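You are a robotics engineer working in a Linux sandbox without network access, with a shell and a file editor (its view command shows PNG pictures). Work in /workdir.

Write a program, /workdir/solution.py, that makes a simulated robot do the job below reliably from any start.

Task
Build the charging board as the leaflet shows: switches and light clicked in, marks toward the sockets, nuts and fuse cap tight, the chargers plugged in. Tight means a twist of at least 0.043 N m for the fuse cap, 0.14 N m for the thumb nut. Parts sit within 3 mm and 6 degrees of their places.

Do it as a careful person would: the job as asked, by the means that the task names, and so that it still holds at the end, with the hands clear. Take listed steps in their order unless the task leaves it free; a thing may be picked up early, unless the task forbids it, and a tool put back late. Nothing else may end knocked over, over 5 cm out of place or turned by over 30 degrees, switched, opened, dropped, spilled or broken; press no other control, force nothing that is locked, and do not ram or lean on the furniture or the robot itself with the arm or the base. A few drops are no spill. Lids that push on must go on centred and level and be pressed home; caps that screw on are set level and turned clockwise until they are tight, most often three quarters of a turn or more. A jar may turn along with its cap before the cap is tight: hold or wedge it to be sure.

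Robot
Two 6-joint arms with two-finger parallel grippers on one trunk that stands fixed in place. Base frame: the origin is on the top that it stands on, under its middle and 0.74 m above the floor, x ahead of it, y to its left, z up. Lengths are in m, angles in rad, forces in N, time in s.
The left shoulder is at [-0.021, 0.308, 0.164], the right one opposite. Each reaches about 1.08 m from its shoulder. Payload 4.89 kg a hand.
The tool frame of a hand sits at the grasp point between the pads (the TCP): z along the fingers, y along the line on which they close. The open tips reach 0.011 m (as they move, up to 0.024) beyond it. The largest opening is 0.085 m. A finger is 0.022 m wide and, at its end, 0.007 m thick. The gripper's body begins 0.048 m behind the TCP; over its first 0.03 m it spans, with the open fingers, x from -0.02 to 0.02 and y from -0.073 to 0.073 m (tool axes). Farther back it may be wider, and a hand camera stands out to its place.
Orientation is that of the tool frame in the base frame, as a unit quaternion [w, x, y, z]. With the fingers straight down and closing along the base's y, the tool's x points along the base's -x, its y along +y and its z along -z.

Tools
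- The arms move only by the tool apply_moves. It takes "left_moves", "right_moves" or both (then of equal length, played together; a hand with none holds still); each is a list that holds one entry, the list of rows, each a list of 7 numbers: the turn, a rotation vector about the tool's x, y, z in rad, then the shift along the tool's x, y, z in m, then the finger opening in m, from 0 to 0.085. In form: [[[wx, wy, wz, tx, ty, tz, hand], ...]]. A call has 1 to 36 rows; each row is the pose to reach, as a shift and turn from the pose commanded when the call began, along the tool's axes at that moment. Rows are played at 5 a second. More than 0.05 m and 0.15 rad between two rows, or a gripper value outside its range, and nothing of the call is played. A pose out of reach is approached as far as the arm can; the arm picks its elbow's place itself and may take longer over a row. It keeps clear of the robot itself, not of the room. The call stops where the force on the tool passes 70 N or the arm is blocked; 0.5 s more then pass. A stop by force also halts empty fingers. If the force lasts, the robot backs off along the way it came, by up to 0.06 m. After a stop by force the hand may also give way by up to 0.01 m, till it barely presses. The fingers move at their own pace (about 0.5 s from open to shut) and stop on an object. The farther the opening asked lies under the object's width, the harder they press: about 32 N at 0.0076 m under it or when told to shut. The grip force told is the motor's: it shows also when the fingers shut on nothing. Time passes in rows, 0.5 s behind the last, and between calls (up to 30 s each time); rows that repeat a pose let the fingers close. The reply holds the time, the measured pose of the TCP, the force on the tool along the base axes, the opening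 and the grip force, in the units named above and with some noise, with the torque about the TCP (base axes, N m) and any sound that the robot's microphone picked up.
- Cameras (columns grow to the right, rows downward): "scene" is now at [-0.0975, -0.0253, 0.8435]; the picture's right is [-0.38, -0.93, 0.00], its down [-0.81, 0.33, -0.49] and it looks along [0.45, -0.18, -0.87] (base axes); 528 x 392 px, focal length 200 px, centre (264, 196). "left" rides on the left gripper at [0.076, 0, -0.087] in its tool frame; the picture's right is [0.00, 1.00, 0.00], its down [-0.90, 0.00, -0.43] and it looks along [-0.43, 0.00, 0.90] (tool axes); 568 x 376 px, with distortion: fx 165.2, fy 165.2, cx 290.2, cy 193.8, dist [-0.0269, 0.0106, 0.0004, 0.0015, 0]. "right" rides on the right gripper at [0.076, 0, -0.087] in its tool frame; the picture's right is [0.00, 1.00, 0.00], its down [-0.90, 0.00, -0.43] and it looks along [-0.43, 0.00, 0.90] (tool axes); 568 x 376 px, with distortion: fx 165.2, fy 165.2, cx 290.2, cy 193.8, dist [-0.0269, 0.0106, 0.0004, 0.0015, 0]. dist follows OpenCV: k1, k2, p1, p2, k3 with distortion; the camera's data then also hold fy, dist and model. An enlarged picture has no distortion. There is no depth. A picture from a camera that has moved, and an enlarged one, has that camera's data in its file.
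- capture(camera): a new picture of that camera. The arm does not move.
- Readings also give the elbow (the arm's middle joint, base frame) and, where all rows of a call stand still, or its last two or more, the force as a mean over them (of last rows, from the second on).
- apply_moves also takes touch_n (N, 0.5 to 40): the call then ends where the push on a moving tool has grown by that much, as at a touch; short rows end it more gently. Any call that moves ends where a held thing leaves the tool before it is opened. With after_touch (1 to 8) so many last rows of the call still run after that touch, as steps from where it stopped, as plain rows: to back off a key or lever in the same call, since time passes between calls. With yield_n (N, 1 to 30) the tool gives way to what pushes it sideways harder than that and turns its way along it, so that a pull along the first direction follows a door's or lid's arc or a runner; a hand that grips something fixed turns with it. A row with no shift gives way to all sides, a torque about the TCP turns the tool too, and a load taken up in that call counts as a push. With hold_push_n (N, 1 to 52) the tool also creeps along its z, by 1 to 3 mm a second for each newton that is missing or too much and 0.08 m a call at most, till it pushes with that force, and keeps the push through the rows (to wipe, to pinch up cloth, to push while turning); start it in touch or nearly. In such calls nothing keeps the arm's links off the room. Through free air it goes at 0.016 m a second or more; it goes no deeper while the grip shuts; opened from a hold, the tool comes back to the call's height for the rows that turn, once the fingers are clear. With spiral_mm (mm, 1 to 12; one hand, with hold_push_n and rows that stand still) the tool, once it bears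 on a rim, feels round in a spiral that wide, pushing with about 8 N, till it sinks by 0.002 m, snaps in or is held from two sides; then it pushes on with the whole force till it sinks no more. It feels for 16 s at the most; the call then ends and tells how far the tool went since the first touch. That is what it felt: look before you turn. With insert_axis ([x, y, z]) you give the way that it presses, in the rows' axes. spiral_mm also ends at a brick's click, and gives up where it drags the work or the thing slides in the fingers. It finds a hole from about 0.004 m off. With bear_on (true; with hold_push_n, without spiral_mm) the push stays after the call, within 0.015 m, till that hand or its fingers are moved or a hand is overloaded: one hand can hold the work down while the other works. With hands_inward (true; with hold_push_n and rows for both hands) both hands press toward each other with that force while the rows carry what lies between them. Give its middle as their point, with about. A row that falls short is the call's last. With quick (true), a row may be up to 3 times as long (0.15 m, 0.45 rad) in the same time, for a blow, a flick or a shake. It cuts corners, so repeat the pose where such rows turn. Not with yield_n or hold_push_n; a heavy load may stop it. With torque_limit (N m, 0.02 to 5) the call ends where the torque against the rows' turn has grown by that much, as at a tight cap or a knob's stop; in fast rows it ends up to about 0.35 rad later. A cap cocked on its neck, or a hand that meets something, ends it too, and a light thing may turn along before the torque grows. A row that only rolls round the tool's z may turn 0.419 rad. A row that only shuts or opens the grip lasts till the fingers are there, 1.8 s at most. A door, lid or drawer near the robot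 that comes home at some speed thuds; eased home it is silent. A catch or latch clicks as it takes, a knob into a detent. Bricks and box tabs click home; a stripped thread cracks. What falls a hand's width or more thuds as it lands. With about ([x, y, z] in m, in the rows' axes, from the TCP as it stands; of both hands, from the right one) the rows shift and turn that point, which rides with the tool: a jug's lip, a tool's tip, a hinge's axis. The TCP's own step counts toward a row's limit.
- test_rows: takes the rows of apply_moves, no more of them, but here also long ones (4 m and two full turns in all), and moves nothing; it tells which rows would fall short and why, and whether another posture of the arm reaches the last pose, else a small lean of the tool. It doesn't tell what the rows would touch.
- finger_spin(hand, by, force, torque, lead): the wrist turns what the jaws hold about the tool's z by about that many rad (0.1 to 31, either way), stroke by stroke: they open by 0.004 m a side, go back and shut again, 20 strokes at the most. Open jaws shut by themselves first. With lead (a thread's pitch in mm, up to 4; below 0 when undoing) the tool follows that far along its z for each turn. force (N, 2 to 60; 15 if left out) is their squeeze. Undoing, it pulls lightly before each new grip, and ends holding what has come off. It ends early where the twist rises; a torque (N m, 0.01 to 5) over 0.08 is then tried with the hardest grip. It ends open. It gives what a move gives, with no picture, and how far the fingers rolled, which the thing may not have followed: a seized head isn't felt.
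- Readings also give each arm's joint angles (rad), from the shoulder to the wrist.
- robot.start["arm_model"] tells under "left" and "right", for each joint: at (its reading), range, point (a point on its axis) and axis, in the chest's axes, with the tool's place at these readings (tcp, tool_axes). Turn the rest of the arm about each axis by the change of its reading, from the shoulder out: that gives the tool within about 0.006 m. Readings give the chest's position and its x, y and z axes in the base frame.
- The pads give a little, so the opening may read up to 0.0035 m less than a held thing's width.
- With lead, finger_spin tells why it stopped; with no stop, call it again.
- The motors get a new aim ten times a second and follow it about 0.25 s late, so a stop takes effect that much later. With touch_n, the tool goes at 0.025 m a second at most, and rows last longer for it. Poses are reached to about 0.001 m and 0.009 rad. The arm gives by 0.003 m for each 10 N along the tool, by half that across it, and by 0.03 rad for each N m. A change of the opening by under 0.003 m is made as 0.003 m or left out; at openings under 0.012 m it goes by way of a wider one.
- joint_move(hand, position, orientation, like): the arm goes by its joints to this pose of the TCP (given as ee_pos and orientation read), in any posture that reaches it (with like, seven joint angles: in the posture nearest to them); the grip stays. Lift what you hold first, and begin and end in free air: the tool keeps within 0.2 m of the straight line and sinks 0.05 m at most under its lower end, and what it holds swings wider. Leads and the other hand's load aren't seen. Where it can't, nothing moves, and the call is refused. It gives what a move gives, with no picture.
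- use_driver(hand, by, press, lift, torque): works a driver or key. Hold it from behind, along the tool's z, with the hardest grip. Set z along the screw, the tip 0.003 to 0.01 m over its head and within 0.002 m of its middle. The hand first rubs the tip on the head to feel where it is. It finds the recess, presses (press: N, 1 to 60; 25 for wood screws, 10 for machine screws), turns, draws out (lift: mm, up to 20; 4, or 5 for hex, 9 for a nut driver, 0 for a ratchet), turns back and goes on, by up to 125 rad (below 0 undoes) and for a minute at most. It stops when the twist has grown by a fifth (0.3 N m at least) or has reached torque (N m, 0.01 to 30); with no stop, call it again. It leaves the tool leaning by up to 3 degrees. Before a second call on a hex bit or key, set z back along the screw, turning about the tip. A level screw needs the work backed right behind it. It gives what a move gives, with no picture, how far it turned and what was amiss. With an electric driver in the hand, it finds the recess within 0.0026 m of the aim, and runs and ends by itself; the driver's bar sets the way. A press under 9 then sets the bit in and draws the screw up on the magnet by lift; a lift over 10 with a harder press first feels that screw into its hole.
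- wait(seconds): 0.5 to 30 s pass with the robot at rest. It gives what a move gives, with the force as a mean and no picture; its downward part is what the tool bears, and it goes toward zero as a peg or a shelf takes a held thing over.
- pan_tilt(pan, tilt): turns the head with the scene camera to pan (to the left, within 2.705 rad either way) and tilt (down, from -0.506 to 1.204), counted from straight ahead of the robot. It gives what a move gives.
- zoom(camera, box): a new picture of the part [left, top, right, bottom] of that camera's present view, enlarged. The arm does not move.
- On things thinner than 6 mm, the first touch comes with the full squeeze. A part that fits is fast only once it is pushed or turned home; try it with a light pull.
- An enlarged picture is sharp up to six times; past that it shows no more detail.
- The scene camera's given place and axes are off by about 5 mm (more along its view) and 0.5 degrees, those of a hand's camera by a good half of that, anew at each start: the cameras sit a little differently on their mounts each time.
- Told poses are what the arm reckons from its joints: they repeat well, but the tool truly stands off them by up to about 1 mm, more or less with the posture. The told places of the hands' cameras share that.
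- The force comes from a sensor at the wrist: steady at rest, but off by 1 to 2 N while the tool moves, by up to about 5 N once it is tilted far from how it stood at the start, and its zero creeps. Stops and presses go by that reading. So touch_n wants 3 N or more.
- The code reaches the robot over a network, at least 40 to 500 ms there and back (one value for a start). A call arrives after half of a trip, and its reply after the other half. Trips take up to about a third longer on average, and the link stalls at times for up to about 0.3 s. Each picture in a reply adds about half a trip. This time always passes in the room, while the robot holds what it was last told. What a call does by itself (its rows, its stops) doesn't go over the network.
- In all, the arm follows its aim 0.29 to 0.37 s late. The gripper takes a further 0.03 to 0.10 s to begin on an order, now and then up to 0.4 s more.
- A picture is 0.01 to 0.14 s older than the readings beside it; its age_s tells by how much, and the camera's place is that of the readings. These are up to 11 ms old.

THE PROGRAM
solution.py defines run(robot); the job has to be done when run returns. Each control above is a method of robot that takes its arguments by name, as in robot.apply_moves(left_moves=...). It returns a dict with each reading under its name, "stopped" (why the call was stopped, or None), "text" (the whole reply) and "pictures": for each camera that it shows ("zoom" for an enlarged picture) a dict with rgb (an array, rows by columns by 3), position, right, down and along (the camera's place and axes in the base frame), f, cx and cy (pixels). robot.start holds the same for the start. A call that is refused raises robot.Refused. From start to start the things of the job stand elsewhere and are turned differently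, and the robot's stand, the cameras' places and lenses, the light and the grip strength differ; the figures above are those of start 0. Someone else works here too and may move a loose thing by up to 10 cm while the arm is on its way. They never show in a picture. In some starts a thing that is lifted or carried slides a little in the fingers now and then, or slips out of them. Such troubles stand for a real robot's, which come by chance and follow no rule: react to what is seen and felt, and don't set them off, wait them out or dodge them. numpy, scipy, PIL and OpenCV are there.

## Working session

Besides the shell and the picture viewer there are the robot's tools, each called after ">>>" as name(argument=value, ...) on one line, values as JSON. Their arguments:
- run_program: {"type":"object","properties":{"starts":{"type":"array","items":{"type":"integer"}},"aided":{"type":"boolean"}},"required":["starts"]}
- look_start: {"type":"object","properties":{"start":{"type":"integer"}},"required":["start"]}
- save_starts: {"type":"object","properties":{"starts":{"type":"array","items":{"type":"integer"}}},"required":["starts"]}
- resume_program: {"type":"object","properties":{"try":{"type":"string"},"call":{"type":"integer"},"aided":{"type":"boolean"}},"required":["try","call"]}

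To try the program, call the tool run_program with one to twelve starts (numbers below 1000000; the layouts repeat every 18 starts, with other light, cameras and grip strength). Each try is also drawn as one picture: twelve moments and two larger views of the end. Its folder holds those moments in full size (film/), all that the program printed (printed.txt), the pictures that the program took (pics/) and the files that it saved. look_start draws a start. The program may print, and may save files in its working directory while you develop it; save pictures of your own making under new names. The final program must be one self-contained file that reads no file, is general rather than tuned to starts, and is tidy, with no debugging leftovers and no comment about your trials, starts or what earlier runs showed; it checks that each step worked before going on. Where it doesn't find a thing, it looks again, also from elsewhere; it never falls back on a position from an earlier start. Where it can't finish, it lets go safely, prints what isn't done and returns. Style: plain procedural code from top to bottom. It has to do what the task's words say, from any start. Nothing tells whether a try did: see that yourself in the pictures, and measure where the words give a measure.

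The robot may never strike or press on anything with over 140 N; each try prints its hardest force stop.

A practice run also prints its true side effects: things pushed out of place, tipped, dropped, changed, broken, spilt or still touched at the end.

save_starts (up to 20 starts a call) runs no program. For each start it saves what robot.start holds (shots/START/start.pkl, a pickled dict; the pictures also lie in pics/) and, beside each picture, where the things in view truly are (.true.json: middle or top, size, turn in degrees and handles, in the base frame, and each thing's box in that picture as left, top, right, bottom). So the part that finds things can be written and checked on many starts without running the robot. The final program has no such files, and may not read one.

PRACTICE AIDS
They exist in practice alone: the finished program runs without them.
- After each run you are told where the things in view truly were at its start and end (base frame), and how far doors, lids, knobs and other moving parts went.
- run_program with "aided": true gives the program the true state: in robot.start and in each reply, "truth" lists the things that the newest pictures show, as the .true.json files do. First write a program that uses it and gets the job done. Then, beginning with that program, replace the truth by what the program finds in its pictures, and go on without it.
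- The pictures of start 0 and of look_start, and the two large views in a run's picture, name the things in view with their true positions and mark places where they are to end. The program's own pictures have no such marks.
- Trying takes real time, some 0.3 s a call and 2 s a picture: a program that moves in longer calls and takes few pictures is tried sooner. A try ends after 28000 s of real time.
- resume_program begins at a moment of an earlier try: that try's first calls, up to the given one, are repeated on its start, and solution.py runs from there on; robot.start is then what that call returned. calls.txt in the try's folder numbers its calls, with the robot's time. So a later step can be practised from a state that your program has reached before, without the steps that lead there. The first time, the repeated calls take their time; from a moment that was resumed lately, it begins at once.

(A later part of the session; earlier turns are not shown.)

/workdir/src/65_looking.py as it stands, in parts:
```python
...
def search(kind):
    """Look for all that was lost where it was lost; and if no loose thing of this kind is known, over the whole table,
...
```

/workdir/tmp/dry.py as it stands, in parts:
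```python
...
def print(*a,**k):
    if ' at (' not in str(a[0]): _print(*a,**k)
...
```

```bash
cd /workdir && grep -h "sight.*charger" runs/02[456]_*/log.txt | awk '{print}' | grep -v "xxx" | sed 's/  */ /g' | cut -c1-220 | awk 'NR<=400' | grep -E "carrier moved" | python3 -c "
import sys,re
for l in sys.stdin:
    m=re.search(r'carrier moved \[(.*?)\] rot \[(.*?)\] sup ([\d.]+)',l)
    v=[float(x) for x in m[1].split()]; r=[float(x) for x in m[2].split()]; s=float(m[3])
    if s<0.85 or max(map(abs,v))>1.5: print(v,r,s)
"; diff tmp/src_026/75_handling.py src/75_handling.py; diff tmp/src_026/65_looking.py src/65_looking.py
```

```text
[-2.04, -1.58, 0.0] [0.0, 0.0, 0.22] 0.89
[0.04, 0.06, 0.0] [0.0, 0.0, 0.08] 0.79
[0.2, -0.01, 0.0] [0.0, 0.0, 0.11] 0.73
[0.22, -0.28, 0.0] [0.0, 0.0, -0.66] 0.77
[-0.11, -0.16, 0.0] [0.0, 0.0, -0.21] 0.82
[0.17, 0.58, 0.0] [0.0, 0.0, 0.06] 0.83
[0.27, -0.01, 0.0] [0.0, 0.0, -0.09] 0.84
[-0.32, -0.2, 0.0] [0.0, 0.0, -0.11] 0.83
[0.64, 0.42, 0.0] [0.0, 0.0, 0.09] 0.83
[-0.13, 0.11, 0.0] [0.0, 0.0, 0.04] 0.79
[0.15, -2.08, 0.0] [0.0, 0.0, -0.36] 0.97
[-0.98, 0.6, 0.0] [0.0, 0.0, -0.38] 0.72
[0.08, 0.01, 0.0] [0.0, 0.0, -0.24] 0.7
[0.64, -1.02, 0.0] [0.0, 0.0, 0.61] 0.78
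[0.22, -0.95, 0.0] [0.0, 0.0, 0.44] 0.81
[0.08, 0.14, 0.0] [0.0, 0.0, 0.14] 0.75
[0.02, -0.35, 0.0] [0.0, 0.0, -0.1] 0.76
[0.02, 0.21, 0.0] [0.0, 0.0, -0.09] 0.81
[0.19, -0.17, 0.0] [0.0, 0.0, -0.06] 0.81
[-0.17, -1.47, 0.0] [0.0, 0.0, -0.09] 0.81
[-0.06, 0.42, 0.0] [0.0, 0.0, 0.13] 0.83
[0.18, -0.25, 0.0] [0.0, 0.0, 0.12] 0.81
[0.1, -0.04, 0.0] [0.0, 0.0, 0.21] 0.84
[-0.38, -0.16, 0.0] [0.0, 0.0, -0.27] 0.8
[2.63, -0.55, 0.0] [0.0, 0.0, 0.13] 1.0
[-0.06, 0.6, 0.0] [0.0, 0.0, 0.19] 0.83
[-0.15, 0.02, 0.0] [0.0, 0.0, -0.12] 0.82
[-4.39, -0.3, 0.0] [0.0, 0.0, 0.11] 0.99
[0.11, 0.33, 0.0] [0.0, 0.0, -0.15] 0.79
[-0.1, -0.13, 0.0] [0.0, 0.0, 0.13] 0.76
[0.02, -1.32, 0.0] [0.0, 0.0, -0.08] 0.81
[-0.17, -0.04, 0.0] [0.0, 0.0, -0.15] 0.79
[0.02, -0.12, 0.0] [0.0, 0.0, 0.08] 0.81
[-0.2, -1.98, 0.0] [0.0, 0.0, -0.33] 0.98
[0.26, -0.3, 0.0] [0.0, 0.0, -0.05] 0.8
[-0.29, -0.41, 0.0] [0.0, 0.0, -0.16] 0.68
[-0.01, 0.26, 0.0] [0.0, 0.0, -0.11] 0.76
[0.01, -0.26, 0.0] [0.0, 0.0, 0.06] 0.72
[0.56, 0.49, 0.0] [0.0, 0.0, -0.0] 0.76
[-0.47, -0.08, 0.0] [0.0, 0.0, -0.04] 0.78
[-0.36, 0.72, 0.0] [0.0, 0.0, -0.34] 0.68
[0.35, -0.69, 0.0] [0.0, 0.0, 0.34] 0.64
[0.26, 1.54, 0.0] [0.0, 0.0, 0.01] 0.91
[-0.94, 0.07, 0.0] [0.0, 0.0, 0.44] 0.84
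[0.16, 0.18, 0.0] [0.0, 0.0, 0.1] 0.76
[0.51, 0.39, 0.0] [0.0, 0.0, -0.22] 0.82
[-0.16, -0.28, 0.0] [0.0, 0.0, -0.08] 0.76
[-1.91, -0.96, 0.0] [0.0, 0.0, -0.09] 0.92
[0.1, -0.1, 0.0] [0.0, 0.0, 0.06] 0.83
[-0.3, 1.28, 0.0] [0.0, 0.0, -0.32] 0.76
[0.07, 0.07, 0.0] [0.0, 0.0, -0.14] 0.71
[-1.89, 1.16, 0.0] [0.0, 0.0, 0.04] 0.95
[-0.19, -0.3, 0.0] [0.0, 0.0, -0.24] 0.75
[0.07, -0.2, 0.0] [0.0, 0.0, -0.06] 0.84
[-2.03, 0.09, 0.0] [0.0, 0.0, -0.18] 0.99
[0.22, -0.03, 0.0] [0.0, 0.0, 0.08] 0.84
[0.12, -0.07, 0.0] [0.0, 0.0, 0.01] 0.71
[-0.1, 0.67, 0.0] [0.0, 0.0, -0.36] 0.77
[-0.18, 0.22, 0.0] [0.0, 0.0, 0.05] 0.64
[0.62, -0.23, 0.0] [0.0, 0.0, -0.05] 0.77
[0.09, 0.21, 0.0] [0.0, 0.0, -0.01] 0.76
[-0.33, -0.04, 0.0] [0.0, 0.0, -0.45] 0.79
[-0.14, 0.09, 0.0] [0.0, 0.0, -0.09] 0.77
[0.07, 0.27, 0.0] [0.0, 0.0, 0.13] 0.79
[-0.0, -0.01, 0.0] [0.0, 0.0, -0.06] 0.75
[0.11, 0.02, 0.0] [0.0, 0.0, 0.05] 0.74
[-0.24, 0.34, 0.0] [0.0, 0.0, -0.09] 0.69
[-10.56, -34.07, 0.0] [0.0, 0.0, -9.91] 0.75
[0.06, -0.36, 0.0] [0.0, 0.0, -0.54] 0.8
[0.22, -0.1, 0.0] [0.0, 0.0, 0.04] 0.8
[0.02, 1.69, 0.0] [0.0, 0.0, -0.46] 0.68
[-0.03, -0.12, 0.0] [0.0, 0.0, 0.03] 0.84
[0.38, 0.18, 0.0] [0.0, 0.0, 0.06] 0.82
[1.78, -0.26, 0.0] [0.0, 0.0, -0.06] 0.89
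[0.43, -0.57, 0.0] [0.0, 0.0, 0.34] 0.69
[0.32, -0.0, 0.0] [0.0, 0.0, 0.02] 0.7
[-0.38, -0.33, 0.0] [0.0, 0.0, -0.23] 0.7
[-0.04, -0.22, 0.0] [0.0, 0.0, -0.02] 0.73
[1.64, 0.37, 0.0] [0.0, 0.0, -0.13] 1.0
[0.23, 0.34, 0.0] [0.0, 0.0, 0.06] 0.75
[-0.12, -0.1, 0.0] [0.0, 0.0, 0.05] 0.77
[-1.39, -0.02, 0.0] [0.0, 0.0, -0.2] 0.82
[0.88, 0.32, 0.0] [0.0, 0.0, 0.04] 0.75
[0.22, -0.19, 0.0] [0.0, 0.0, 0.25] 0.75
[-1.36, -0.63, 0.0] [0.0, 0.0, -0.18] 0.68
[-0.14, 0.26, 0.0] [0.0, 0.0, -0.22] 0.81
73,76c73,77
<     """Grip the thing under the hand."""
<     hand = move["hand"]
<     state["opening"][hand] = move["opening"]
<     if lower(hand, move["pick"]) > 0.003:
---
>     """Grip the thing under the hand; onto one that lies askew, the fingers go the last bit along their own length."""
>     hand, pick = move["hand"], move["pick"]
>     outside = pick @ shift(0, 0, -0.015 if thing.get("askew") else 0)
>     play(hand, descent(hand, outside) + [pick], move["opening"], touch_n=5.0)
>     if tool(hand)[2, 3] - pick[2, 3] > 0.003:
85c86
<     grip[::2, 3] = (inverse(tool(hand)) @ move["pick"] @ grip)[::2, 3]
---
>     grip[::2, 3] = (inverse(tool(hand)) @ pick @ grip)[::2, 3]
126,129c127,132
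<     if carrier and not follow_up(picture, carrier, 0.004):
<         if carrier is not board():
<             lose(carrier)
<         raise RuntimeError(f"the {carrier['kind']} is not where it was seen")
---
>     if carrier and follow_up(picture, carrier, 0.004) < 0.72:
>         if not relocate(wide_view(hand), carrier):
>             if carrier is not board():
>                 lose(carrier)
>             raise RuntimeError(f"the {carrier['kind']} is not where it was seen")
>         follow_up(picture, carrier, 0.002)
86,87c86,87
< def follow_up(picture, thing, error, slide=0.03, swing=0.15):
<     """Fit a large thing to a picture, from error off or else from slide and swing off; tells whether the picture bears it out."""
---
> def follow_up(picture, thing, error):
>     """Fit a large thing to a picture, from error off, unless that fails; gives the share of its edges that are borne out."""
89,95c89,91
<     for far in (False, True):
<         if far:
<             error = max(error, slide / 20)
<             place(thing, scan(picture, thing, flat(slide, swing), error / 2, state["things"]))
<         fit([picture], [(thing, flat())], error, state["things"])
<         if support(picture, thing, state["things"]) > 0.5 + 0.1 * far:
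<             return True
---
>     fit([picture], [(thing, flat())], error, state["things"])
>     borne_out = support(picture, thing, state["things"])
>     if borne_out < 0.5:
97c93,105
<     return False
---
>     return borne_out
> 
> 
> def relocate(picture, thing):
>     """Find a large thing in a wide picture, where it was or where it has been moved to; tells whether it is there."""
>     near, far = follow_up(picture, thing, 0.004), 0.0
>     if near < 0.85:
>         before = thing["T"]
>         place(thing, scan(picture, thing, flat(0.11, 0.4), 0.004, state["things"]))
>         far = follow_up(picture, thing, 0.006)
>         if far < max(near, 0.6):
>             place(thing, before)
>     return max(near, far) > 0.6
```

```bash
cd /workdir && cat src/50_vision.py
```

```text
# ---------------------------------------------------------------- pictures

POLE = [(np.array([a]), np.array([b]), radius) for a, b, radius in (
    ((0, 0, 0.01), (0, 0, 0.04), 0.056), ((-0.105, 0, 0.097), (0.045, 0, 0.097), 0.033), ((-0.015, 0, 0.1), (-0.14, 0, 0.7), 0.025))]


def told_view(raw):
    """The camera's pose as the robot tells it."""
    axes = np.stack([raw["right"], raw["down"], raw["along"]], axis=1)
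    return pose(raw["position"], Rotation.from_matrix(axes).as_matrix())


def view(picture):
    """The camera's true pose, as far as it is known."""
    return picture["told"] @ state["mount"][picture["camera"]]


def project(picture, points):
    """Pixel places of points."""
    v = carry(inverse(view(picture)), points)
    return v[..., :2] / np.maximum(v[..., 2:], 1e-3) * picture["f"] + picture["centre"]


def unproject(picture, pixels, height=0.0):
    """The points at that height that these pixels show."""
    T = view(picture)
    flat = (np.asarray(pixels) - picture["centre"]) / picture["f"]
    rays = flat @ T[:3, :2].T + T[:3, 2]
    return T[:3, 3] + rays * (height - T[2, 3]) / np.minimum(rays[..., 2:], -0.02)


def robot_depth(picture):
    """For each pixel, how far off it shows the robot itself; far where it does not."""
    balls = [link_balls(POLE)[0]] + [np.column_stack([drum(60, y, (120, 18)), np.full(24, 0.024)]) for y in (-420, 420)]
    for hand in HANDS:
        balls += [link_balls(arm(hand, posture(hand))[1])[0] + (0, 0, 0, 0.012),
                  placed(tool(hand)[None], hand_balls(gap(hand)))[0] + (0, 0, 0, 0.0007 if hand == picture["camera"] else 0.012)]
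    balls = np.vstack(balls)
    v = carry(inverse(view(picture)), balls[:, :3])
    reach = np.linalg.norm(v, axis=1)
    depth = np.full(picture["rgb"].shape[:2], 9, np.float32)
    for k in np.argsort(-reach):
        if v[k, 2] > balls[k, 3] + 0.002:
            axis = v[k] / reach[k]
            across = np.cross(axis, EY) / np.linalg.norm(np.cross(axis, EY))
            ring = drum(0, 0, (2000 * balls[k, 3] * reach[k] / np.sqrt(reach[k] ** 2 - balls[k, 3] ** 2), 0))
            rim = carry(view(picture), v[k] + ring[:, :2] @ [across, np.cross(axis, across)])
            cv2.fillConvexPoly(depth, np.clip(project(picture, rim), -9999, 9999).round().astype(np.int32), float(reach[k]))
    return depth


def prepare(camera, raw):
    """A camera's picture with what the matching needs."""
    picture = {"camera": camera, "told": told_view(raw), "rgb": raw["rgb"], "f": raw["f"],
               "centre": np.array([raw["cx"], raw["cy"]]) - 0.5,
               "root": cv2.GaussianBlur(np.sqrt(raw["rgb"].astype(np.float32)), (0, 0), 0.9)}
    picture["robot"] = robot_depth(picture)
    return picture


def take(hand, points):
    """A picture from a hand's camera, enlarged to show these points."""
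    raw = state["robot"].start["pictures"][hand]
    size = np.array(raw["rgb"].shape[1::-1])
    v = carry(inverse(tool(hand) @ state["eye"][hand]), points)
    flat = np.clip(v[:, :2] / np.maximum(v[:, 2:], 0.01), -2, 2)
    pixels = flat * (1 + raw["dist"][0] * np.minimum(np.sum(flat ** 2, axis=1, keepdims=True), 1)) * raw["f"] + (raw["cx"], raw["cy"])
    pixels = np.clip(pixels, 0, size)
    half = size / 2 * np.clip(np.max((np.ptp(pixels, axis=0) + 8) / size), 1 / 6, 0.9)
    middle = np.clip((pixels.min(0) + pixels.max(0)) / 2, half, size - half)
    box = np.concatenate([middle - half, middle + half]).round().astype(int).tolist()
    raw = call("zoom", camera=hand, box=box)["pictures"]["zoom"]
    note_tool(hand, told_view(raw) @ inverse(state["eye"][hand]))
    return prepare(hand, raw)


def middle_of(thing):
    return carry(thing["T"], MODELS[thing["kind"]]["middle"])


def outline(thing, margin=0.0):
    """Points round a thing."""
    points = carry(thing["T"], MODELS[thing["kind"]]["hull"])
    return (points[:, None] + margin * np.array([EX, -EX, EY, -EY])).reshape(-1, 3) if margin else points


def meet(thing, eye, ways):
    """For rays from eye along these ways: how far off each first meets the thing, and the colour there."""
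    model, local, rays = MODELS[thing["kind"]], carry(inverse(thing["T"]), eye), ways @ thing["T"][:3, :3]
    distances, colours = np.full(len(ways), np.inf), np.full(len(ways), GREY)
    for planes, colour, (middle, radius) in zip(model["planes"], model["colours"], model["bounds"]):
        near = np.flatnonzero((middle - local) @ (middle - local) - (rays @ (middle - local)) ** 2 < radius ** 2)
        if not len(near):
            continue
        heights = planes[:, :3] @ local + planes[:, 3]
        closing = -(planes[:, :3] / np.where(np.abs(heights) < 1e-9, 1e-9, heights)[:, None]) @ rays[near].T
        enter, leave = closing[heights > 0].min(0, initial=1e9), closing[heights <= 0].max(0, initial=1e-9)
        hit = (enter > leave) & (enter * np.minimum(distances[near], 1e6) > 1)
        near = near[hit]
        distances[near], colours[near] = 1 / enter[hit], colour
        if colour == BLACK and hit.any():
            faces = planes[heights > 0][closing[heights > 0][:, hit].argmin(0), :3]
            colours[near[faces @ thing["T"][2, :3] > 0.95]] = GLOSS
        if colour == WINDOW:
            through = local[2] + rays[near, 2] / leave[hit] < FILM * MM
            distances[near], colours[near] = np.where(through, 1e3, 1 / leave[hit]), np.where(through, WINDOW, WALL)
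    return distances, colours


def cast(things, eye, targets):
    """For rays from eye through targets: where each first meets a thing, as a share of the way, and the colour there."""
    nearest, colours = np.full(len(targets), np.inf), np.full(len(targets), GREY)
    reach = np.linalg.norm(targets - eye, axis=1)
    ways = (targets - eye) / reach[:, None]
    for thing in things:
        towards = middle_of(thing) - eye
        aimed = np.flatnonzero(towards @ towards - np.maximum(ways @ towards, 0) ** 2 < MODELS[thing["kind"]]["radius"] ** 2)
        if len(aimed):
            distances, seen = meet(thing, eye, ways[aimed])
            first = distances < nearest[aimed]
            nearest[aimed[first]], colours[aimed[first]] = distances[first], seen[first]
    return nearest / reach, colours


# ---------------------------------------------------------------- fitting things to the edges in pictures

def parts_on(thing):
    return [part for part in state["things"] if part.get("on") is thing]


def visible_edges(picture, thing, others, most=600):
    """The edge samples in view of a thing and of what is fitted to it.

    Gives points and tangents in the thing's frame, and the colour step that is due across each.
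    """
    pieces = []
    for part in [thing] + parts_on(thing):
        points, tangents, step = own_edges(picture, part, others, most if part is thing or part["kind"] in LARGE else most // 6)
        frame = inverse(thing["T"]) @ part["T"]
        pieces.append((carry(frame, points), tangents @ frame[:3, :3].T, step))
    return [np.vstack(piece) for piece in zip(*pieces)]


def own_edges(picture, thing, others, most):
    eye, T = view(picture)[:3, 3], thing["T"]
    edges = MODELS[thing["kind"]]["edges"]
    front = [np.sum((edges[:, :3] - carry(inverse(T), eye)) * edges[:, k:k + 3], axis=1) < 0 for k in (6, 9)]
    edges = edges[(front[0] != front[1]) | (front[0] & (edges[:, 12] > 0))]
    pixels = project(picture, carry(T, edges[:, :3])).round().astype(int)
    inside = np.all((pixels > 4) & (pixels < np.array(picture["rgb"].shape[1::-1]) - 5), axis=1)
    edges, pixels = edges[inside], pixels[inside]
    edges = edges[picture["robot"][pixels[:, 1], pixels[:, 0]] > np.linalg.norm(carry(T, edges[:, :3]) - eye, axis=1)]
    edges = edges[np.linspace(0, len(edges) - 1, min(most, len(edges))).astype(int)]
    points = carry(T, edges[:, :3])
    across = np.cross(points - eye, edges[:, 3:6] @ T[:3, :3].T)
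    reach, lengths = np.linalg.norm(points - eye, axis=1), np.linalg.norm(across, axis=1)
    across *= (np.maximum(0.4 * MM, 0.8 * reach / picture["f"]) / np.maximum(lengths, 1e-9))[:, None]
    others = [o for o in others if o is not thing]
    depth, colours = (a.reshape(3, -1) for a in cast([thing] + others, eye, np.vstack([points, points + across, points - across])))
    beside = cast(others, eye, np.vstack([points + 3 * across, points - 3 * across]))[0].reshape(2, -1).min(0)
    keep = ((1 - depth[0]) * reach < 0.6 * MM) & ((1 - beside) * reach < 4 * MM) & (lengths > 0.25 * reach)
    step = np.sqrt(PALETTE[colours[1]]) - np.sqrt(PALETTE[colours[2]])
    return edges[keep, :3], edges[keep, 3:6], step[keep]


def find_edges(picture, T, edges, reach):
    """For each edge sample: its normal in the picture, the offset along it to the best edge within reach pixels, and its strength."""
    points, tangents, step = edges
    pixels = project(picture, carry(T, points))
    along = project(picture, carry(T, points + 1e-4 * tangents)) - pixels
    normals = along[:, ::-1] * (-1, 1) / np.maximum(np.linalg.norm(along, axis=1, keepdims=True), 1e-9)
    offsets = np.arange(-reach - 1, reach + 1.01, 0.5)
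    spots = (pixels + offsets[:, None, None] * normals).astype(np.float32)
    profile = cv2.remap(picture["root"], spots[..., 0], spots[..., 1], cv2.INTER_LINEAR, borderMode=cv2.BORDER_REPLICATE)
    change, size = profile[2:] - profile[:-2], np.linalg.norm(step, axis=1)
    signed, plain = np.sum(change * step, axis=2) / np.maximum(size, 1e-6), np.linalg.norm(change, axis=2)
    strength = np.where(size > 1.5, np.maximum(signed, 0.3 * plain), 0.6 * plain)
    peak = (strength[1:-1] >= strength[:-2]) & (strength[1:-1] > strength[2:])
    merit = np.sqrt(strength[1:-1]) * peak * np.exp(-(offsets[2:-2, None] / reach) ** 2)
    best, n = merit.argmax(0) + 1, np.arange(len(pixels))
    a, b, c = strength[best - 1, n], strength[best, n], strength[best + 1, n]
    fine = np.clip(0.25 * (a - c) / np.minimum(a - 2 * b + c, -1e-9), -0.25, 0.25)
    return normals, offsets[best + 1] + fine, b * (merit.max(0) > 0)


def edge_terms(picture, thing, edges, reach):
    """The offsets to the picture's edges, their weights, and how they answer to a shift and turn of the thing."""
    normals, offsets, strength = find_edges(picture, thing["T"], edges, reach)
    T, points = view(picture), carry(thing["T"], edges[0])
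    v = carry(inverse(T), points)
    slope = np.column_stack([normals, -np.sum(normals * v[:, :2], axis=1) / v[:, 2]]) * picture["f"] / v[:, 2:] @ T[:3, :3].T
    weights = np.minimum(strength / 0.35, 1) * (strength > 0.06) / (1 + (offsets / (0.25 * reach)) ** 2) ** 2 / 4
    of_thing = np.hstack([slope, np.cross(points - thing["T"][:3, 3], slope)])
    of_camera = -np.hstack([slope @ T[:3, :3], np.cross(points - T[:3, 3], slope) @ T[:3, :3]])
    return offsets, weights, of_thing, of_camera


def flat(slide=0.01, swing=0.2):
    """The freedom of a thing that rests on a level top: each row is a likely shift and turn."""
    return np.diag([slide, slide, 0, 0, 0, swing])[[0, 1, 5]]


def fit(pictures, loose, error, others, mount=0.0):
    """Move things, given as (thing, freedom), till their edges lie on those of the pictures.

    They may be off by error to begin with. With mount, the pictures' camera is set right too.
    """
    bounds = np.cumsum([6 + 3 * len(pictures)] + [len(freedom) for _, freedom in loose])
    total = np.zeros(bounds[-1])
    play_of_mount, wobble = mount * np.array([1, 1, 1, 2, 2, 2]), 0.1 * mount
    for turn_ in range(9):
        normal, pull = np.eye(len(total)), -total
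        if turn_ % 3 == 0:
            edges = [[visible_edges(picture, thing, others) for thing, _ in loose] for picture in pictures]
        for i, picture in enumerate(pictures):
            for k, (thing, freedom) in enumerate(loose):
                if len(edges[i][k][0]) < 6:
                    continue
                scale = picture["f"] / np.linalg.norm(thing["T"][:3, 3] - view(picture)[:3, 3])
                reach = np.ceil(np.clip(1.5 * error * scale * 0.65 ** turn_, 2, 40))
                offsets, weights, of_thing, of_camera = edge_terms(picture, thing, edges[i][k], reach)
                terms = np.hstack([of_camera * play_of_mount, of_camera[:, :3] * wobble, of_thing @ freedom.T])
                which = np.r_[:6, 6 + 3 * i:9 + 3 * i, bounds[k]:bounds[k + 1]]
                normal[np.ix_(which, which)] += terms.T @ (terms * weights[:, None])
                pull[which] += terms.T @ (weights * offsets)
        change = np.linalg.solve(normal, pull)
        total += change
        poses = [nudged(thing["T"], change[bounds[k]:bounds[k + 1]] @ freedom) for k, (thing, freedom) in enumerate(loose)]
        for (thing, _), T in zip(loose, poses):
            place(thing, T)
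        if mount:
            camera = pictures[0]["camera"]
            state["mount"][camera] = state["mount"][camera] @ nudged(np.eye(4), change[:6] * play_of_mount)
            for i, picture in enumerate(pictures):
                picture["told"] = picture["told"] @ pose(change[6 + 3 * i:9 + 3 * i] * wobble)


def scan(picture, thing, freedom, step, others):
    """Of all poses within the freedom of a thing, about step apart, the one whose edges the picture shows best."""
    points, tangents, due = visible_edges(picture, thing, others, 400)
    clear = np.linalg.norm(due, axis=1) > 2.5
    if clear.sum() < 12:
        return thing["T"]
    across = np.cross(points - carry(inverse(thing["T"]), view(picture)[:3, 3]), tangents)
    across *= 0.7 * step / np.linalg.norm(across, axis=1, keepdims=True)
    sides = np.stack([points + across, points - across])[:, clear] @ thing["T"][:3, :3].T
    counts = (np.linalg.norm(freedom * np.repeat([1, MODELS[thing["kind"]]["radius"]], 3), axis=1) / step).astype(int)
    changes = np.stack(np.meshgrid(*(np.arange(-n, n + 1) / max(n, 1) for n in counts)), axis=-1).reshape(-1, len(counts)) @ freedom
    scores = []
    for batch in np.array_split(changes, len(changes) // 1000 + 1):
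        turns, places = Rotation.from_rotvec(batch[:, 3:]).as_matrix(), thing["T"][:3, 3] + batch[:, None, :3]
        a, b = (pixels_at(picture["root"], project(picture, side @ turns.transpose(0, 2, 1) + places)) for side in sides)
        scores += list(np.clip(np.sum((a - b) * due[clear], axis=2) / np.sum(due[clear] ** 2, axis=1), -0.1, 0.3).mean(1))
    return nudged(thing["T"], changes[np.argmax(scores)])


def in_view(picture, thing):
    """The share of a thing that the picture shows."""
    points = outline(thing)
    depth = pixels_at(picture["robot"], project(picture, points)[None])[0]
    return np.mean(depth > np.linalg.norm(points - view(picture)[:3, 3], axis=1))


def support(picture, thing, others):
    """The share of a thing's clear edges that the picture bears out; zero if too few are in view."""
    edges = visible_edges(picture, thing, others)
    clear = np.linalg.norm(edges[2], axis=1) > 2.5
    if clear.sum() < 12:
        return 0.0
    scale = picture["f"] / np.linalg.norm(thing["T"][:3, 3] - view(picture)[:3, 3])
    allowed = max(1.0, max(0.6 * MM, 0.007 * MODELS[thing["kind"]]["radius"]) * scale)
    _, offsets, strength = find_edges(picture, thing["T"], [part[clear] for part in edges], np.ceil(2 * allowed))
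    return np.mean((np.abs(offsets) < allowed) & (strength > 0.2))


def place(thing, T):
    """Give a thing a new pose; what is fitted to it goes along."""
    for part in parts_on(thing):
        place(part, T @ inverse(thing["T"]) @ part["T"])
    thing["T"] = T
    for hand, held in state["held"].items():
        if held is thing:
            thing["grip"] = inverse(tool(hand)) @ T
```

```bash
cd /workdir && cat src/55_finding.py
```

```text
# ---------------------------------------------------------------- finding things by their colours

def tones(rgb, grey):
    """Lightness, warmth and greenness of colours, counted from the table's grey."""
    r, g, b = np.moveaxis(np.log((np.asarray(rgb, np.float32) + 12) / (np.asarray(grey, np.float32) + 12)), -1, 0)
    return np.stack([(r + g + b) / 3, (r - b) / 2, g - (r + b) / 2], axis=-1)


def pixels_at(image, pixels, outside=0):
    pixels = pixels.astype(np.float32)
    return cv2.remap(image, pixels[..., 0], pixels[..., 1], cv2.INTER_LINEAR, borderValue=outside)


def grid(columns, rows):
    return np.stack(np.meshgrid(columns, rows), axis=-1)


def expected(picture, things, pixels):
    """The colours that these things would give the pixels, and the heights at which they would."""
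    eye = view(picture)[:3, 3]
    share, colours = cast(things, eye, unproject(picture, pixels.reshape(-1, 2)))
    return colours.reshape(pixels.shape[:-1]), eye[2] * (1 - np.minimum(share, 1)).reshape(pixels.shape[:-1])


def even_out(picture):
    """Give a picture its tones, freed of the light's strength and colour."""
    height, width = picture["rgb"].shape[:2]
    pixels = grid(np.arange(4, width, 8), np.arange(4, height, 8))
    colours = expected(picture, state["things"], pixels)[0]
    greys = np.log((pixels_at(cv2.blur(picture["rgb"].astype(np.float32), (5, 5)), pixels) + 12) / (PALETTE[colours] + 12))
    usable = (pixels_at(picture["robot"], pixels) > 8.9) & (inside_table(unproject(picture, pixels)) > 0)
    trust = usable * np.select([colours == GREY, colours == WHITE, colours == BROWN], [1, 0.1, 0.03]) + 1e-6
    x, y = np.moveaxis(pixels / width - 0.5, -1, 0)
    terms = np.stack([1 + 0 * x, x, y, x * x, x * y, y * y], axis=-1)
    field = np.median(greys[trust >= np.sort(trust, axis=None)[-150]], axis=0)
    for tolerance in (0.3, 0.2, 0.15):
        weighted = terms * (trust / (1 + np.sum(((greys - field) / tolerance) ** 2, axis=2)) ** 3)[..., None]
        stiffness = np.diag([0, 1, 1, 1, 1, 1]) * (0.001 * weighted[..., 0].sum() + 0.2)
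        field = terms @ np.linalg.solve(np.tensordot(weighted, terms, ((0, 1), (0, 1))) + stiffness, np.tensordot(weighted, greys, ((0, 1), (0, 1))))
    picture["tones"] = tones(picture["rgb"], cv2.resize(np.exp(field) * (PALETTE[GREY] + 12) - 12, (width, height)))


def likeness(seen, close):
    """How well tones answer to each colour of the palette, from 0 down to -4.

    Close to the hand, its shade may darken them more, and black may glint.
    """
    hues, light = tones(PALETTE, PALETTE[GREY])[:, 1:], seen[..., :1]
    darkest, lightest = DARKEST - 0.3 * close, LIGHTEST + 0.4 * close * (np.arange(len(PALETTE)) == BLACK)
    off = (seen[..., None, 1:] - hues) / (0.03 + 0.25 * np.abs(hues) + 0.03 * np.clip(-light, 0, 2)[..., None])
    return -np.minimum(np.maximum(darkest - light, 0) / 0.28 + (np.maximum(light - lightest, 0) / 0.17) ** 2
                       + np.sum(off ** 2, axis=-1) / 2, 4)


def gains(picture, pixels, step, things, height):
    """At each of these pixels, step apart: how much better each colour would explain it than the things do.

    Also the height at which the things show there, which is infinite where the robot hides the view.
    What is sought is at most of this height.
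    """
    if "tones" not in picture:
        even_out(picture)
    fits = likeness(pixels_at(cv2.blur(picture["tones"], (int(step) | 1,) * 2), pixels), picture["camera"] != "scene")
    colours, heights = expected(picture, things, pixels)
    gain = fits - np.take_along_axis(fits, colours[..., None], axis=2)
    gain *= np.where((colours != GREY)[..., None] & (gain > 0), 0.4, 1)
    over_table = np.maximum(inside_table(unproject(picture, pixels)), inside_table(unproject(picture, pixels, height))) > -0.01
    heights[pixels_at(picture["robot"], pixels) < 8.9] = np.inf
    return (np.where(over_table[..., None], gain, -0.5) * (heights < height + 0.02)[..., None]).astype(np.float32), heights


def grain(image, faint):
    """The direction of an image's edges, as vectors of twice the angle; about one long where the step is over faint."""
    gx, gy = (cv2.Sobel(image, cv2.CV_32F, *order) / 8 for order in ((1, 0), (0, 1)))
    field = np.stack([np.sum(gx * gx - gy * gy, axis=2), np.sum(2 * gx * gy, axis=2)], axis=-1)
    return field / (np.linalg.norm(field, axis=2, keepdims=True) + faint ** 2)


def sharp_edges(picture, pixels, step):
    """The grain of the picture at these pixels, step apart, without the soft edges of shadows."""
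    if "grain" not in picture:
        root = picture["root"]
        picture["grain"] = grain(root, 0.2) * np.linalg.norm(grain(root - cv2.GaussianBlur(root, (0, 0), 2), 0.15), axis=2, keepdims=True)
    field = pixels_at(cv2.blur(picture["grain"], (int(2 * step) | 1,) * 2), pixels) * max(step, 1.5) * 0.8
    return np.float32(field / np.maximum(np.linalg.norm(field, axis=2, keepdims=True), 1))


def slid_to(picture, thing, pixel):
    """The thing slid on its level till its middle shows at the pixel."""
    middle = middle_of(thing)
    return dict(thing, T=shift(*unproject(picture, pixel, middle[2]) - middle) @ thing["T"])


def odds(thing):
    """How likely it is for a thing to rest as it does."""
    kind, up, raised_up = thing["kind"], thing["T"][2, :3], outline(thing)[:, 2].min() > 0.005
    if up[2] > 0.5:
        return (1 if raised_up else 0.4) if kind in CHARGERS else (0.6 if raised_up else 1)
    if up[2] < -0.5:
        return 1 if kind == "fuse cap" and kind in state["astray"] else 0.3
    return (1 if kind in LYING and (kind in ROUND or up[0] > 0.5) else 0.7) * (0.6 if raised_up else 1)


def locate(picture, pixel, guesses, span, others, cells=14):
    """The guesses, each slid to where it explains the picture best within span of the pixel; the best comes first.

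    A guess's score grows with its gain, its area and the edges that it meets; its fill is the mean gain,
    and seen the share of it that is in view.
    """
    guesses = [slid_to(picture, guess, pixel) for guess in guesses]
    scale = picture["f"] / np.linalg.norm(middle_of(guesses[0]) - view(picture)[:3, 3])
    extents = [np.abs(project(picture, outline(guess)) - pixel).max() for guess in guesses]
    step = max(max(extents) / cells, 1.0)
    play_ = int(span * scale / step + 0.5)
    steps = np.arange(-cells - play_, cells + play_ + 1) * step
    pixels = pixel + grid(steps, steps)
    top = max(outline(guess)[:, 2].max() for guess in guesses)
    gain, fronts = gains(picture, pixels, step, others, top)
    seen = fronts < top + 0.02
    edges = sharp_edges(picture, pixels, step) * seen[..., None]
    merit = gain + np.float32(0.3) * ((picture["camera"] != "scene") & (fronts > 0.02) & (fronts < top - 0.006))[..., None]
    results = []
    for guess, extent in zip(guesses, extents):
        spare = max(cells - int(extent / step) - 1, 0)
        wide, narrow = (slice(k, len(steps) - k) for k in (spare, spare + play_))
        colours, heights = expected(picture, [guess], pixels[narrow, narrow])
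        scores = np.zeros((2 * play_ + 1,) * 2, np.float32)
        for colour in set(np.unique(colours)) - {GREY}:
            scores += cv2.matchTemplate(merit[wide, wide, colour], np.float32(colours == colour), cv2.TM_CCORR)
        due = grain(np.sqrt(PALETTE[colours]), 0.5)
        met = cv2.matchTemplate(edges[wide, wide], due, cv2.TM_CCORR)
        owed = cv2.matchTemplate(np.float32(seen[wide, wide]), np.linalg.norm(due, axis=2), cv2.TM_CCORR)
        sharpness = np.maximum(met, 1) ** 2 / (owed + 5)
        row, column = np.unravel_index((np.maximum(scores, 0) * sharpness).argmax(), scores.shape)
        window = np.s_[spare + row:spare + row + len(colours), spare + column:spare + column + len(colours)]
        shown = (colours != GREY) & (heights > fronts[window] - 0.004)
        total = np.take_along_axis(gain[window], colours[..., None], axis=2)[shown].sum()
        results.append(dict(slid_to(picture, guess, pixel + (np.array([column, row]) - play_) * step),
                            score=max(total + 0.3 * shown.sum(), 0) * sharpness[row, column] * (step / scale) ** 3 * odds(guess),
                            fill=total / max(shown.sum(), 1), seen=shown.sum() / max(np.sum(colours != GREY), 1)))
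    return sorted(results, key=lambda result: -result["score"])


def rested(kind, T, top=0.0):
    """The pose T lowered or raised till the thing rests at the height top."""
    return raised(T, top + FEET * (kind == "base") - carry(T, MODELS[kind]["hull"])[:, 2].min())


def guesses_for(kind, top=0.0):
    """The ways in which such a thing may rest on a top of this height."""
    lies = [np.eye(4), spin(EY, PI), spin(EY, -PI / 2), spin(EX, PI / 2), spin(EY, PI / 2), spin(EX, -PI / 2)]
    lies = lies[:(0 if top else 1) if kind in FURNITURE else 3 if kind in ROUND else 6 if kind in CHARGERS else 4]
    lies = [rested(kind, T, top) for T in (lies[2:] if kind == "fuse" else lies)]
    if kind in CHARGERS:
        lies[0] = shift(0, 0, top) if top == RACK_TOP else rested(kind, spin(EX, 0.2), top)
    yaws = np.linspace(0, 2 * PI, 48 if kind in LARGE else 16, endpoint=False)
    return [{"kind": kind, "T": spin(EZ, yaw) @ T} for T in lies for yaw in (yaws[:1] if kind in ROUND and abs(T[2, 2]) > 0.9 else yaws)]


def askew_guesses(kind):
    """The ways in which such a thing may have come to lean or lie on others."""
    guesses = []
    for guess, top in product(guesses_for(kind), (0, 0.02, 0.04)):
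        leans = np.outer((-0.3, 0.3), guess["T"][:3, 0]) if kind == "cover" else drum(0, 0, (900, 0))[::3]
        guesses += [dict(guess, T=rested(kind, pose(rotation=turn(lean)) @ guess["T"], top), askew=True) for lean in (0 * EZ, *leans)]
    return guesses


def possible(guesses, others):
    """Those of the guesses that have room and rest on something; a small part that lies askew may have sunk into a pocket."""
    bases, rest = (boxes_of([o for o in others if (o["kind"] == "base") == wanted]) for wanted in (True, False))
    kept = np.zeros(len(guesses), bool)
    for kind in {guess["kind"] for guess in guesses}:
        chosen = [k for k, guess in enumerate(guesses) if guess["kind"] == kind]
        balls = placed(np.array([guesses[k]["T"] for k in chosen]), load_balls(kind, np.eye(4)))
        askew = np.array([bool(guesses[k].get("askew")) for k in chosen])
        gaps = np.array([box_gaps(balls, bases), box_gaps(balls, rest + MAST), (balls[..., 2] - balls[..., 3]).min(1)])
        gaps[0] += 0.01 * (askew & (gaps[0] < -0.005) & (gaps[2] > 0.012) & (kind != "cover"))
        kept[chosen] = (kind == "leaflet" and gaps[:2].min(0) > -0.008) | (np.abs(gaps.min(0)) < 0.008 + 0.004 * askew)
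    taken = np.reshape([middle_of(o) for o in others], (-1, 3))
    return [guess for guess, keep in zip(guesses, kept)
            if keep and inside_table(middle_of(guess)) > 0.01 and np.all(np.linalg.norm(taken - middle_of(guess), axis=1) > 0.009)]


def refine(picture, guess, others):
    """A guess turned in small steps till it explains the picture best; one that lies askew is tipped and raised too."""
    size, span = np.ptp(MODELS[guess["kind"]]["hull"], axis=0), 0.15 * MODELS[guess["kind"]]["radius"]
    if guess.get("askew"):
        swings = np.minimum(0.2, 0.02 / np.sqrt(size @ size - size ** 2))
        rounds = [np.array(list(product((0, -share, share), repeat=4))) * (0.008, *swings) for share in (1, 1, 0.5)]
    else:
        rounds = [np.outer(np.linspace(-0.2, 0.2, 7), (0, *guess["T"][2, :3]))]
    for steps in rounds:
        near = [dict(guess, T=raised(guess["T"], step[0]) @ pose(rotation=turn(step[1:]))) for step in steps]
        near = locate(picture, project(picture, middle_of(guess)), near, span, others, 20)
        guess = (possible(near, others) + near)[0]
    return guess


def twins(thing):
    """The poses in which a thing would show about the same outline."""
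    kind, T = thing["kind"], thing["T"]
    if kind in ROUND:
        turns = [np.eye(4), spin(EY, PI)]
    else:
        quarters = (0,) if kind in ("leaflet", "rack", "stand") else (0, 2) if kind in LARGE + ("small switch",) else range(4)
        turns = [spin(EZ, k * PI / 2) for k in quarters]
    about, lowest = pose(MODELS[kind]["boxes"][0][0][:3, 3] if kind in CHARGERS else MODELS[kind]["middle"]), outline(thing)[:, 2].min()
    lowest -= FEET * (kind == "base")
    poses = [T @ about @ change for change in turns]
    if kind in ("base", "cover"):
        poses = [P @ shift(x, 0, 0) for P in poses for x in (0, -0.06, 0.06)]
    if kind in CHARGERS and abs(T[2, 2]) < 0.5 and not thing.get("askew"):
        poses = [nudged(P, (0, 0, 0, 0, 0, k * PI / 2)) for P in poses for k in range(4)]
    return [rested(kind, P @ inverse(about), lowest) for P in poses]


def pin_down(picture, guesses, error, others):
    """Fit each guess to the picture's edges, and give the one that the picture bears out best.

    The camera's distance is not known well, so things may seem to lie a little higher or lower than they do.
    """
    results = []
    for guess in guesses:
        trial, give = dict(guess), 0.01 * (guess["kind"] in LARGE) if picture["camera"] == "scene" else 0.001
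        if guess.get("askew"):
            fit([picture], [(trial, np.diag([0.01, 0.01, 0.01, 0.2, 0.2, 0.2]))], 2 * error, others)
            guess = trial
        fit([picture], [(trial, np.diag([0.01, 0.01, give, 0, 0, 0.2]))], error, others)
        level = dict(trial, T=raised(trial["T"], guess["T"][2, 3] - trial["T"][2, 3]))
        results.append(dict(locate(picture, project(picture, middle_of(trial)), [level], 0, others, 30)[0], support=support(picture, trial, others)))
    return max(results, key=lambda result: result["score"] * (result["support"] ** 3 + 0.001))


def best_match(picture, pixel, guesses, span, others, likely):
    """What lies at the pixel, and how, if it is one of the guesses or one of the likely things as it is; else None.

    Glossy black may look as grey as the table, so what merely confirms an earlier sight may be faint.
    """
    short, askew = {}, guesses[0].get("askew")
    for found in locate(picture, pixel, guesses, span, others):
        on_top = picture["camera"] != "scene" and outline(found)[:, 2].min() > 0.015
        if found["fill"] > (-0.2 if on_top else 0.3) and found["seen"] > (0.6 if askew and found["kind"] != "cover" else 0.25):
            up = found["T"][2, :3] * ((2, 2, 2) if askew else EZ)
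            short.setdefault((found["kind"], *np.round(up), round(found["T"][2, 3] / 0.012)), found)
    short = possible(list(short.values()), others)[:6 if askew else 4]
    finer = list(likely) + [refine(picture, found, others) for found in short]
    if not finer:
        return None
    error = 0.08 * MODELS[finer[0]["kind"]]["radius"] + 0.001
    found = pin_down(picture, finer, error, others)
    alike = [locate(picture, project(picture, middle_of(twin)), [twin], 0.005, others, 20)[0]
             for twin in (dict(found, T=T) for T in twins(found))]
    alike = sorted(alike, key=lambda twin: -twin["score"])[:4]
    if found.get("askew") and found["support"] < 0.9:
        found = pin_down(picture, [found] + [refine(picture, twin, others) for twin in alike], error, others)
    else:
        found = pin_down(picture, [found] + alike, 0.002, others)
    if found["kind"] == "leaflet":
        needed = 0.2 if found["fill"] > 2.2 else 1.0
    elif picture["camera"] == "scene":
        needed = 0.85 + max(0.8 - found["fill"], 0) + refuted(found)
    elif likely and np.linalg.norm(middle_of(found) - middle_of(likely[0])) < 0.004 and MODELS[found["kind"]]["colours"][0] == BLACK:
        needed = 0.85 + 0.1 * (found["fill"] > 0.6)
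    else:
        needed = 0.95 + 0.4 * max(0.6 - found["fill"], 0) + bool(found.get("askew")) * (0.05 + 0.15 * (not likely and refuted(found)))
    return found if possible([found], others) and found["support"] > needed - 0.3 * found["seen"] else None


def identify(picture, pixel, kinds, span, others, likely=()):
    """The thing of one of these kinds that lies at the pixel, or None; what has gone astray may lie on others, or askew."""
    guesses = [guess for top, kind in product(tops_at(picture, pixel, span), kinds) for guess in guesses_for(kind, top)
               if not top or kind in state["astray"] or (top == RACK_TOP and kind in CHARGERS)]
    found = best_match(picture, pixel, guesses, span, others, likely)
    close = np.linalg.norm(unproject(picture, pixel) - view(picture)[:3, 3]) < 0.42
    astray = [kind for kind in kinds if kind in state["astray"] and (kind == "cover" or close)]
    if astray and (not found or found["support"] < 0.85):
        leaning = best_match(picture, pixel, [guess for kind in astray for guess in askew_guesses(kind)], span, others, ())
        if leaning and (not found or leaning["support"] > found["support"] + 0.1):
            return leaning
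    return found


def refuted(thing):
    """Whether a close look has shown that no such thing is at this place."""
    return any(gone["kind"] == thing["kind"] and np.linalg.norm((middle_of(gone) - middle_of(thing))[:2]) < 0.015 for gone in state["gone"])


def of_kind(kind):
    return [thing for thing in state["things"] if thing["kind"] == kind]


def missing(kind):
    return len(of_kind(kind)) < COUNTS[kind]


def forget(thing):
    state["things"] = [o for o in all_but(thing) if o.get("on") is not thing]


def discover(picture, kinds, tries):
    """Explain what is new in the picture by such things of these kinds as are missing."""
    size = max(MODELS[kind]["radius"] for kind in kinds)
    step = max(size / 16 * picture["f"] / view(picture)[2, 3], 2)
    pixels = grid(*(np.arange(0, n, step) for n in picture["rgb"].shape[1::-1]))
    fresh = np.ones(pixels.shape[:2], np.uint8)
    gain = None
    while tries:
        sought = [kind for kind in kinds if missing(kind)]
        if not sought:
            return
        if gain is None:
            gain = gains(picture, pixels, step, state["things"], max(MODELS[kind]["hull"][:, 2].max() for kind in kinds))[0]
        colours = [colour for kind in sought for colour in MODELS[kind]["colours"][:1 if kind in LARGE else None]]
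        news = cv2.GaussianBlur(gain[..., colours].max(2, initial=0), (0, 0), 5 if kinds[0] in LARGE else 2) * fresh
        row, column = np.unravel_index(news.argmax(), news.shape)
        if news.max() < 0.5:
            return
        found = identify(picture, pixels[row, column], sought, 0.7 * size, state["things"])
        if found:
            state["things"].append(found)
            gain = None
        else:
            patches = cv2.connectedComponents(np.uint8(news > 0.6 * news.max()))[1]
            fresh[cv2.dilate(np.uint8(patches == patches[row, column]), np.ones((7, 7))) > 0] = 0
            tries -= 1


def tops_at(picture, pixel, span):
    """The heights of the tops on which something may rest that shows within span of this pixel."""
    covered = any("on" in cover for cover in of_kind("cover"))
    tops = [0.0]
    on_board = [("base", top) for top in ((BASE_TOP + COVER_TOP,) if covered else (BASE_TOP, FACE_TOP))]
    for kind, top in on_board + [("rack", RACK_TOP), ("cover", COVER_TOP), ("stand", STAND_TOP)]:
        for thing in of_kind(kind):
            point = carry(inverse(thing["T"]), unproject(picture, pixel, top + 0.015))
            if "on" not in thing and np.all(np.abs(point[:2]) < MODELS[kind]["hull"][:, :2].max(0) + span):
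                tops.append(top)
    return tops
```

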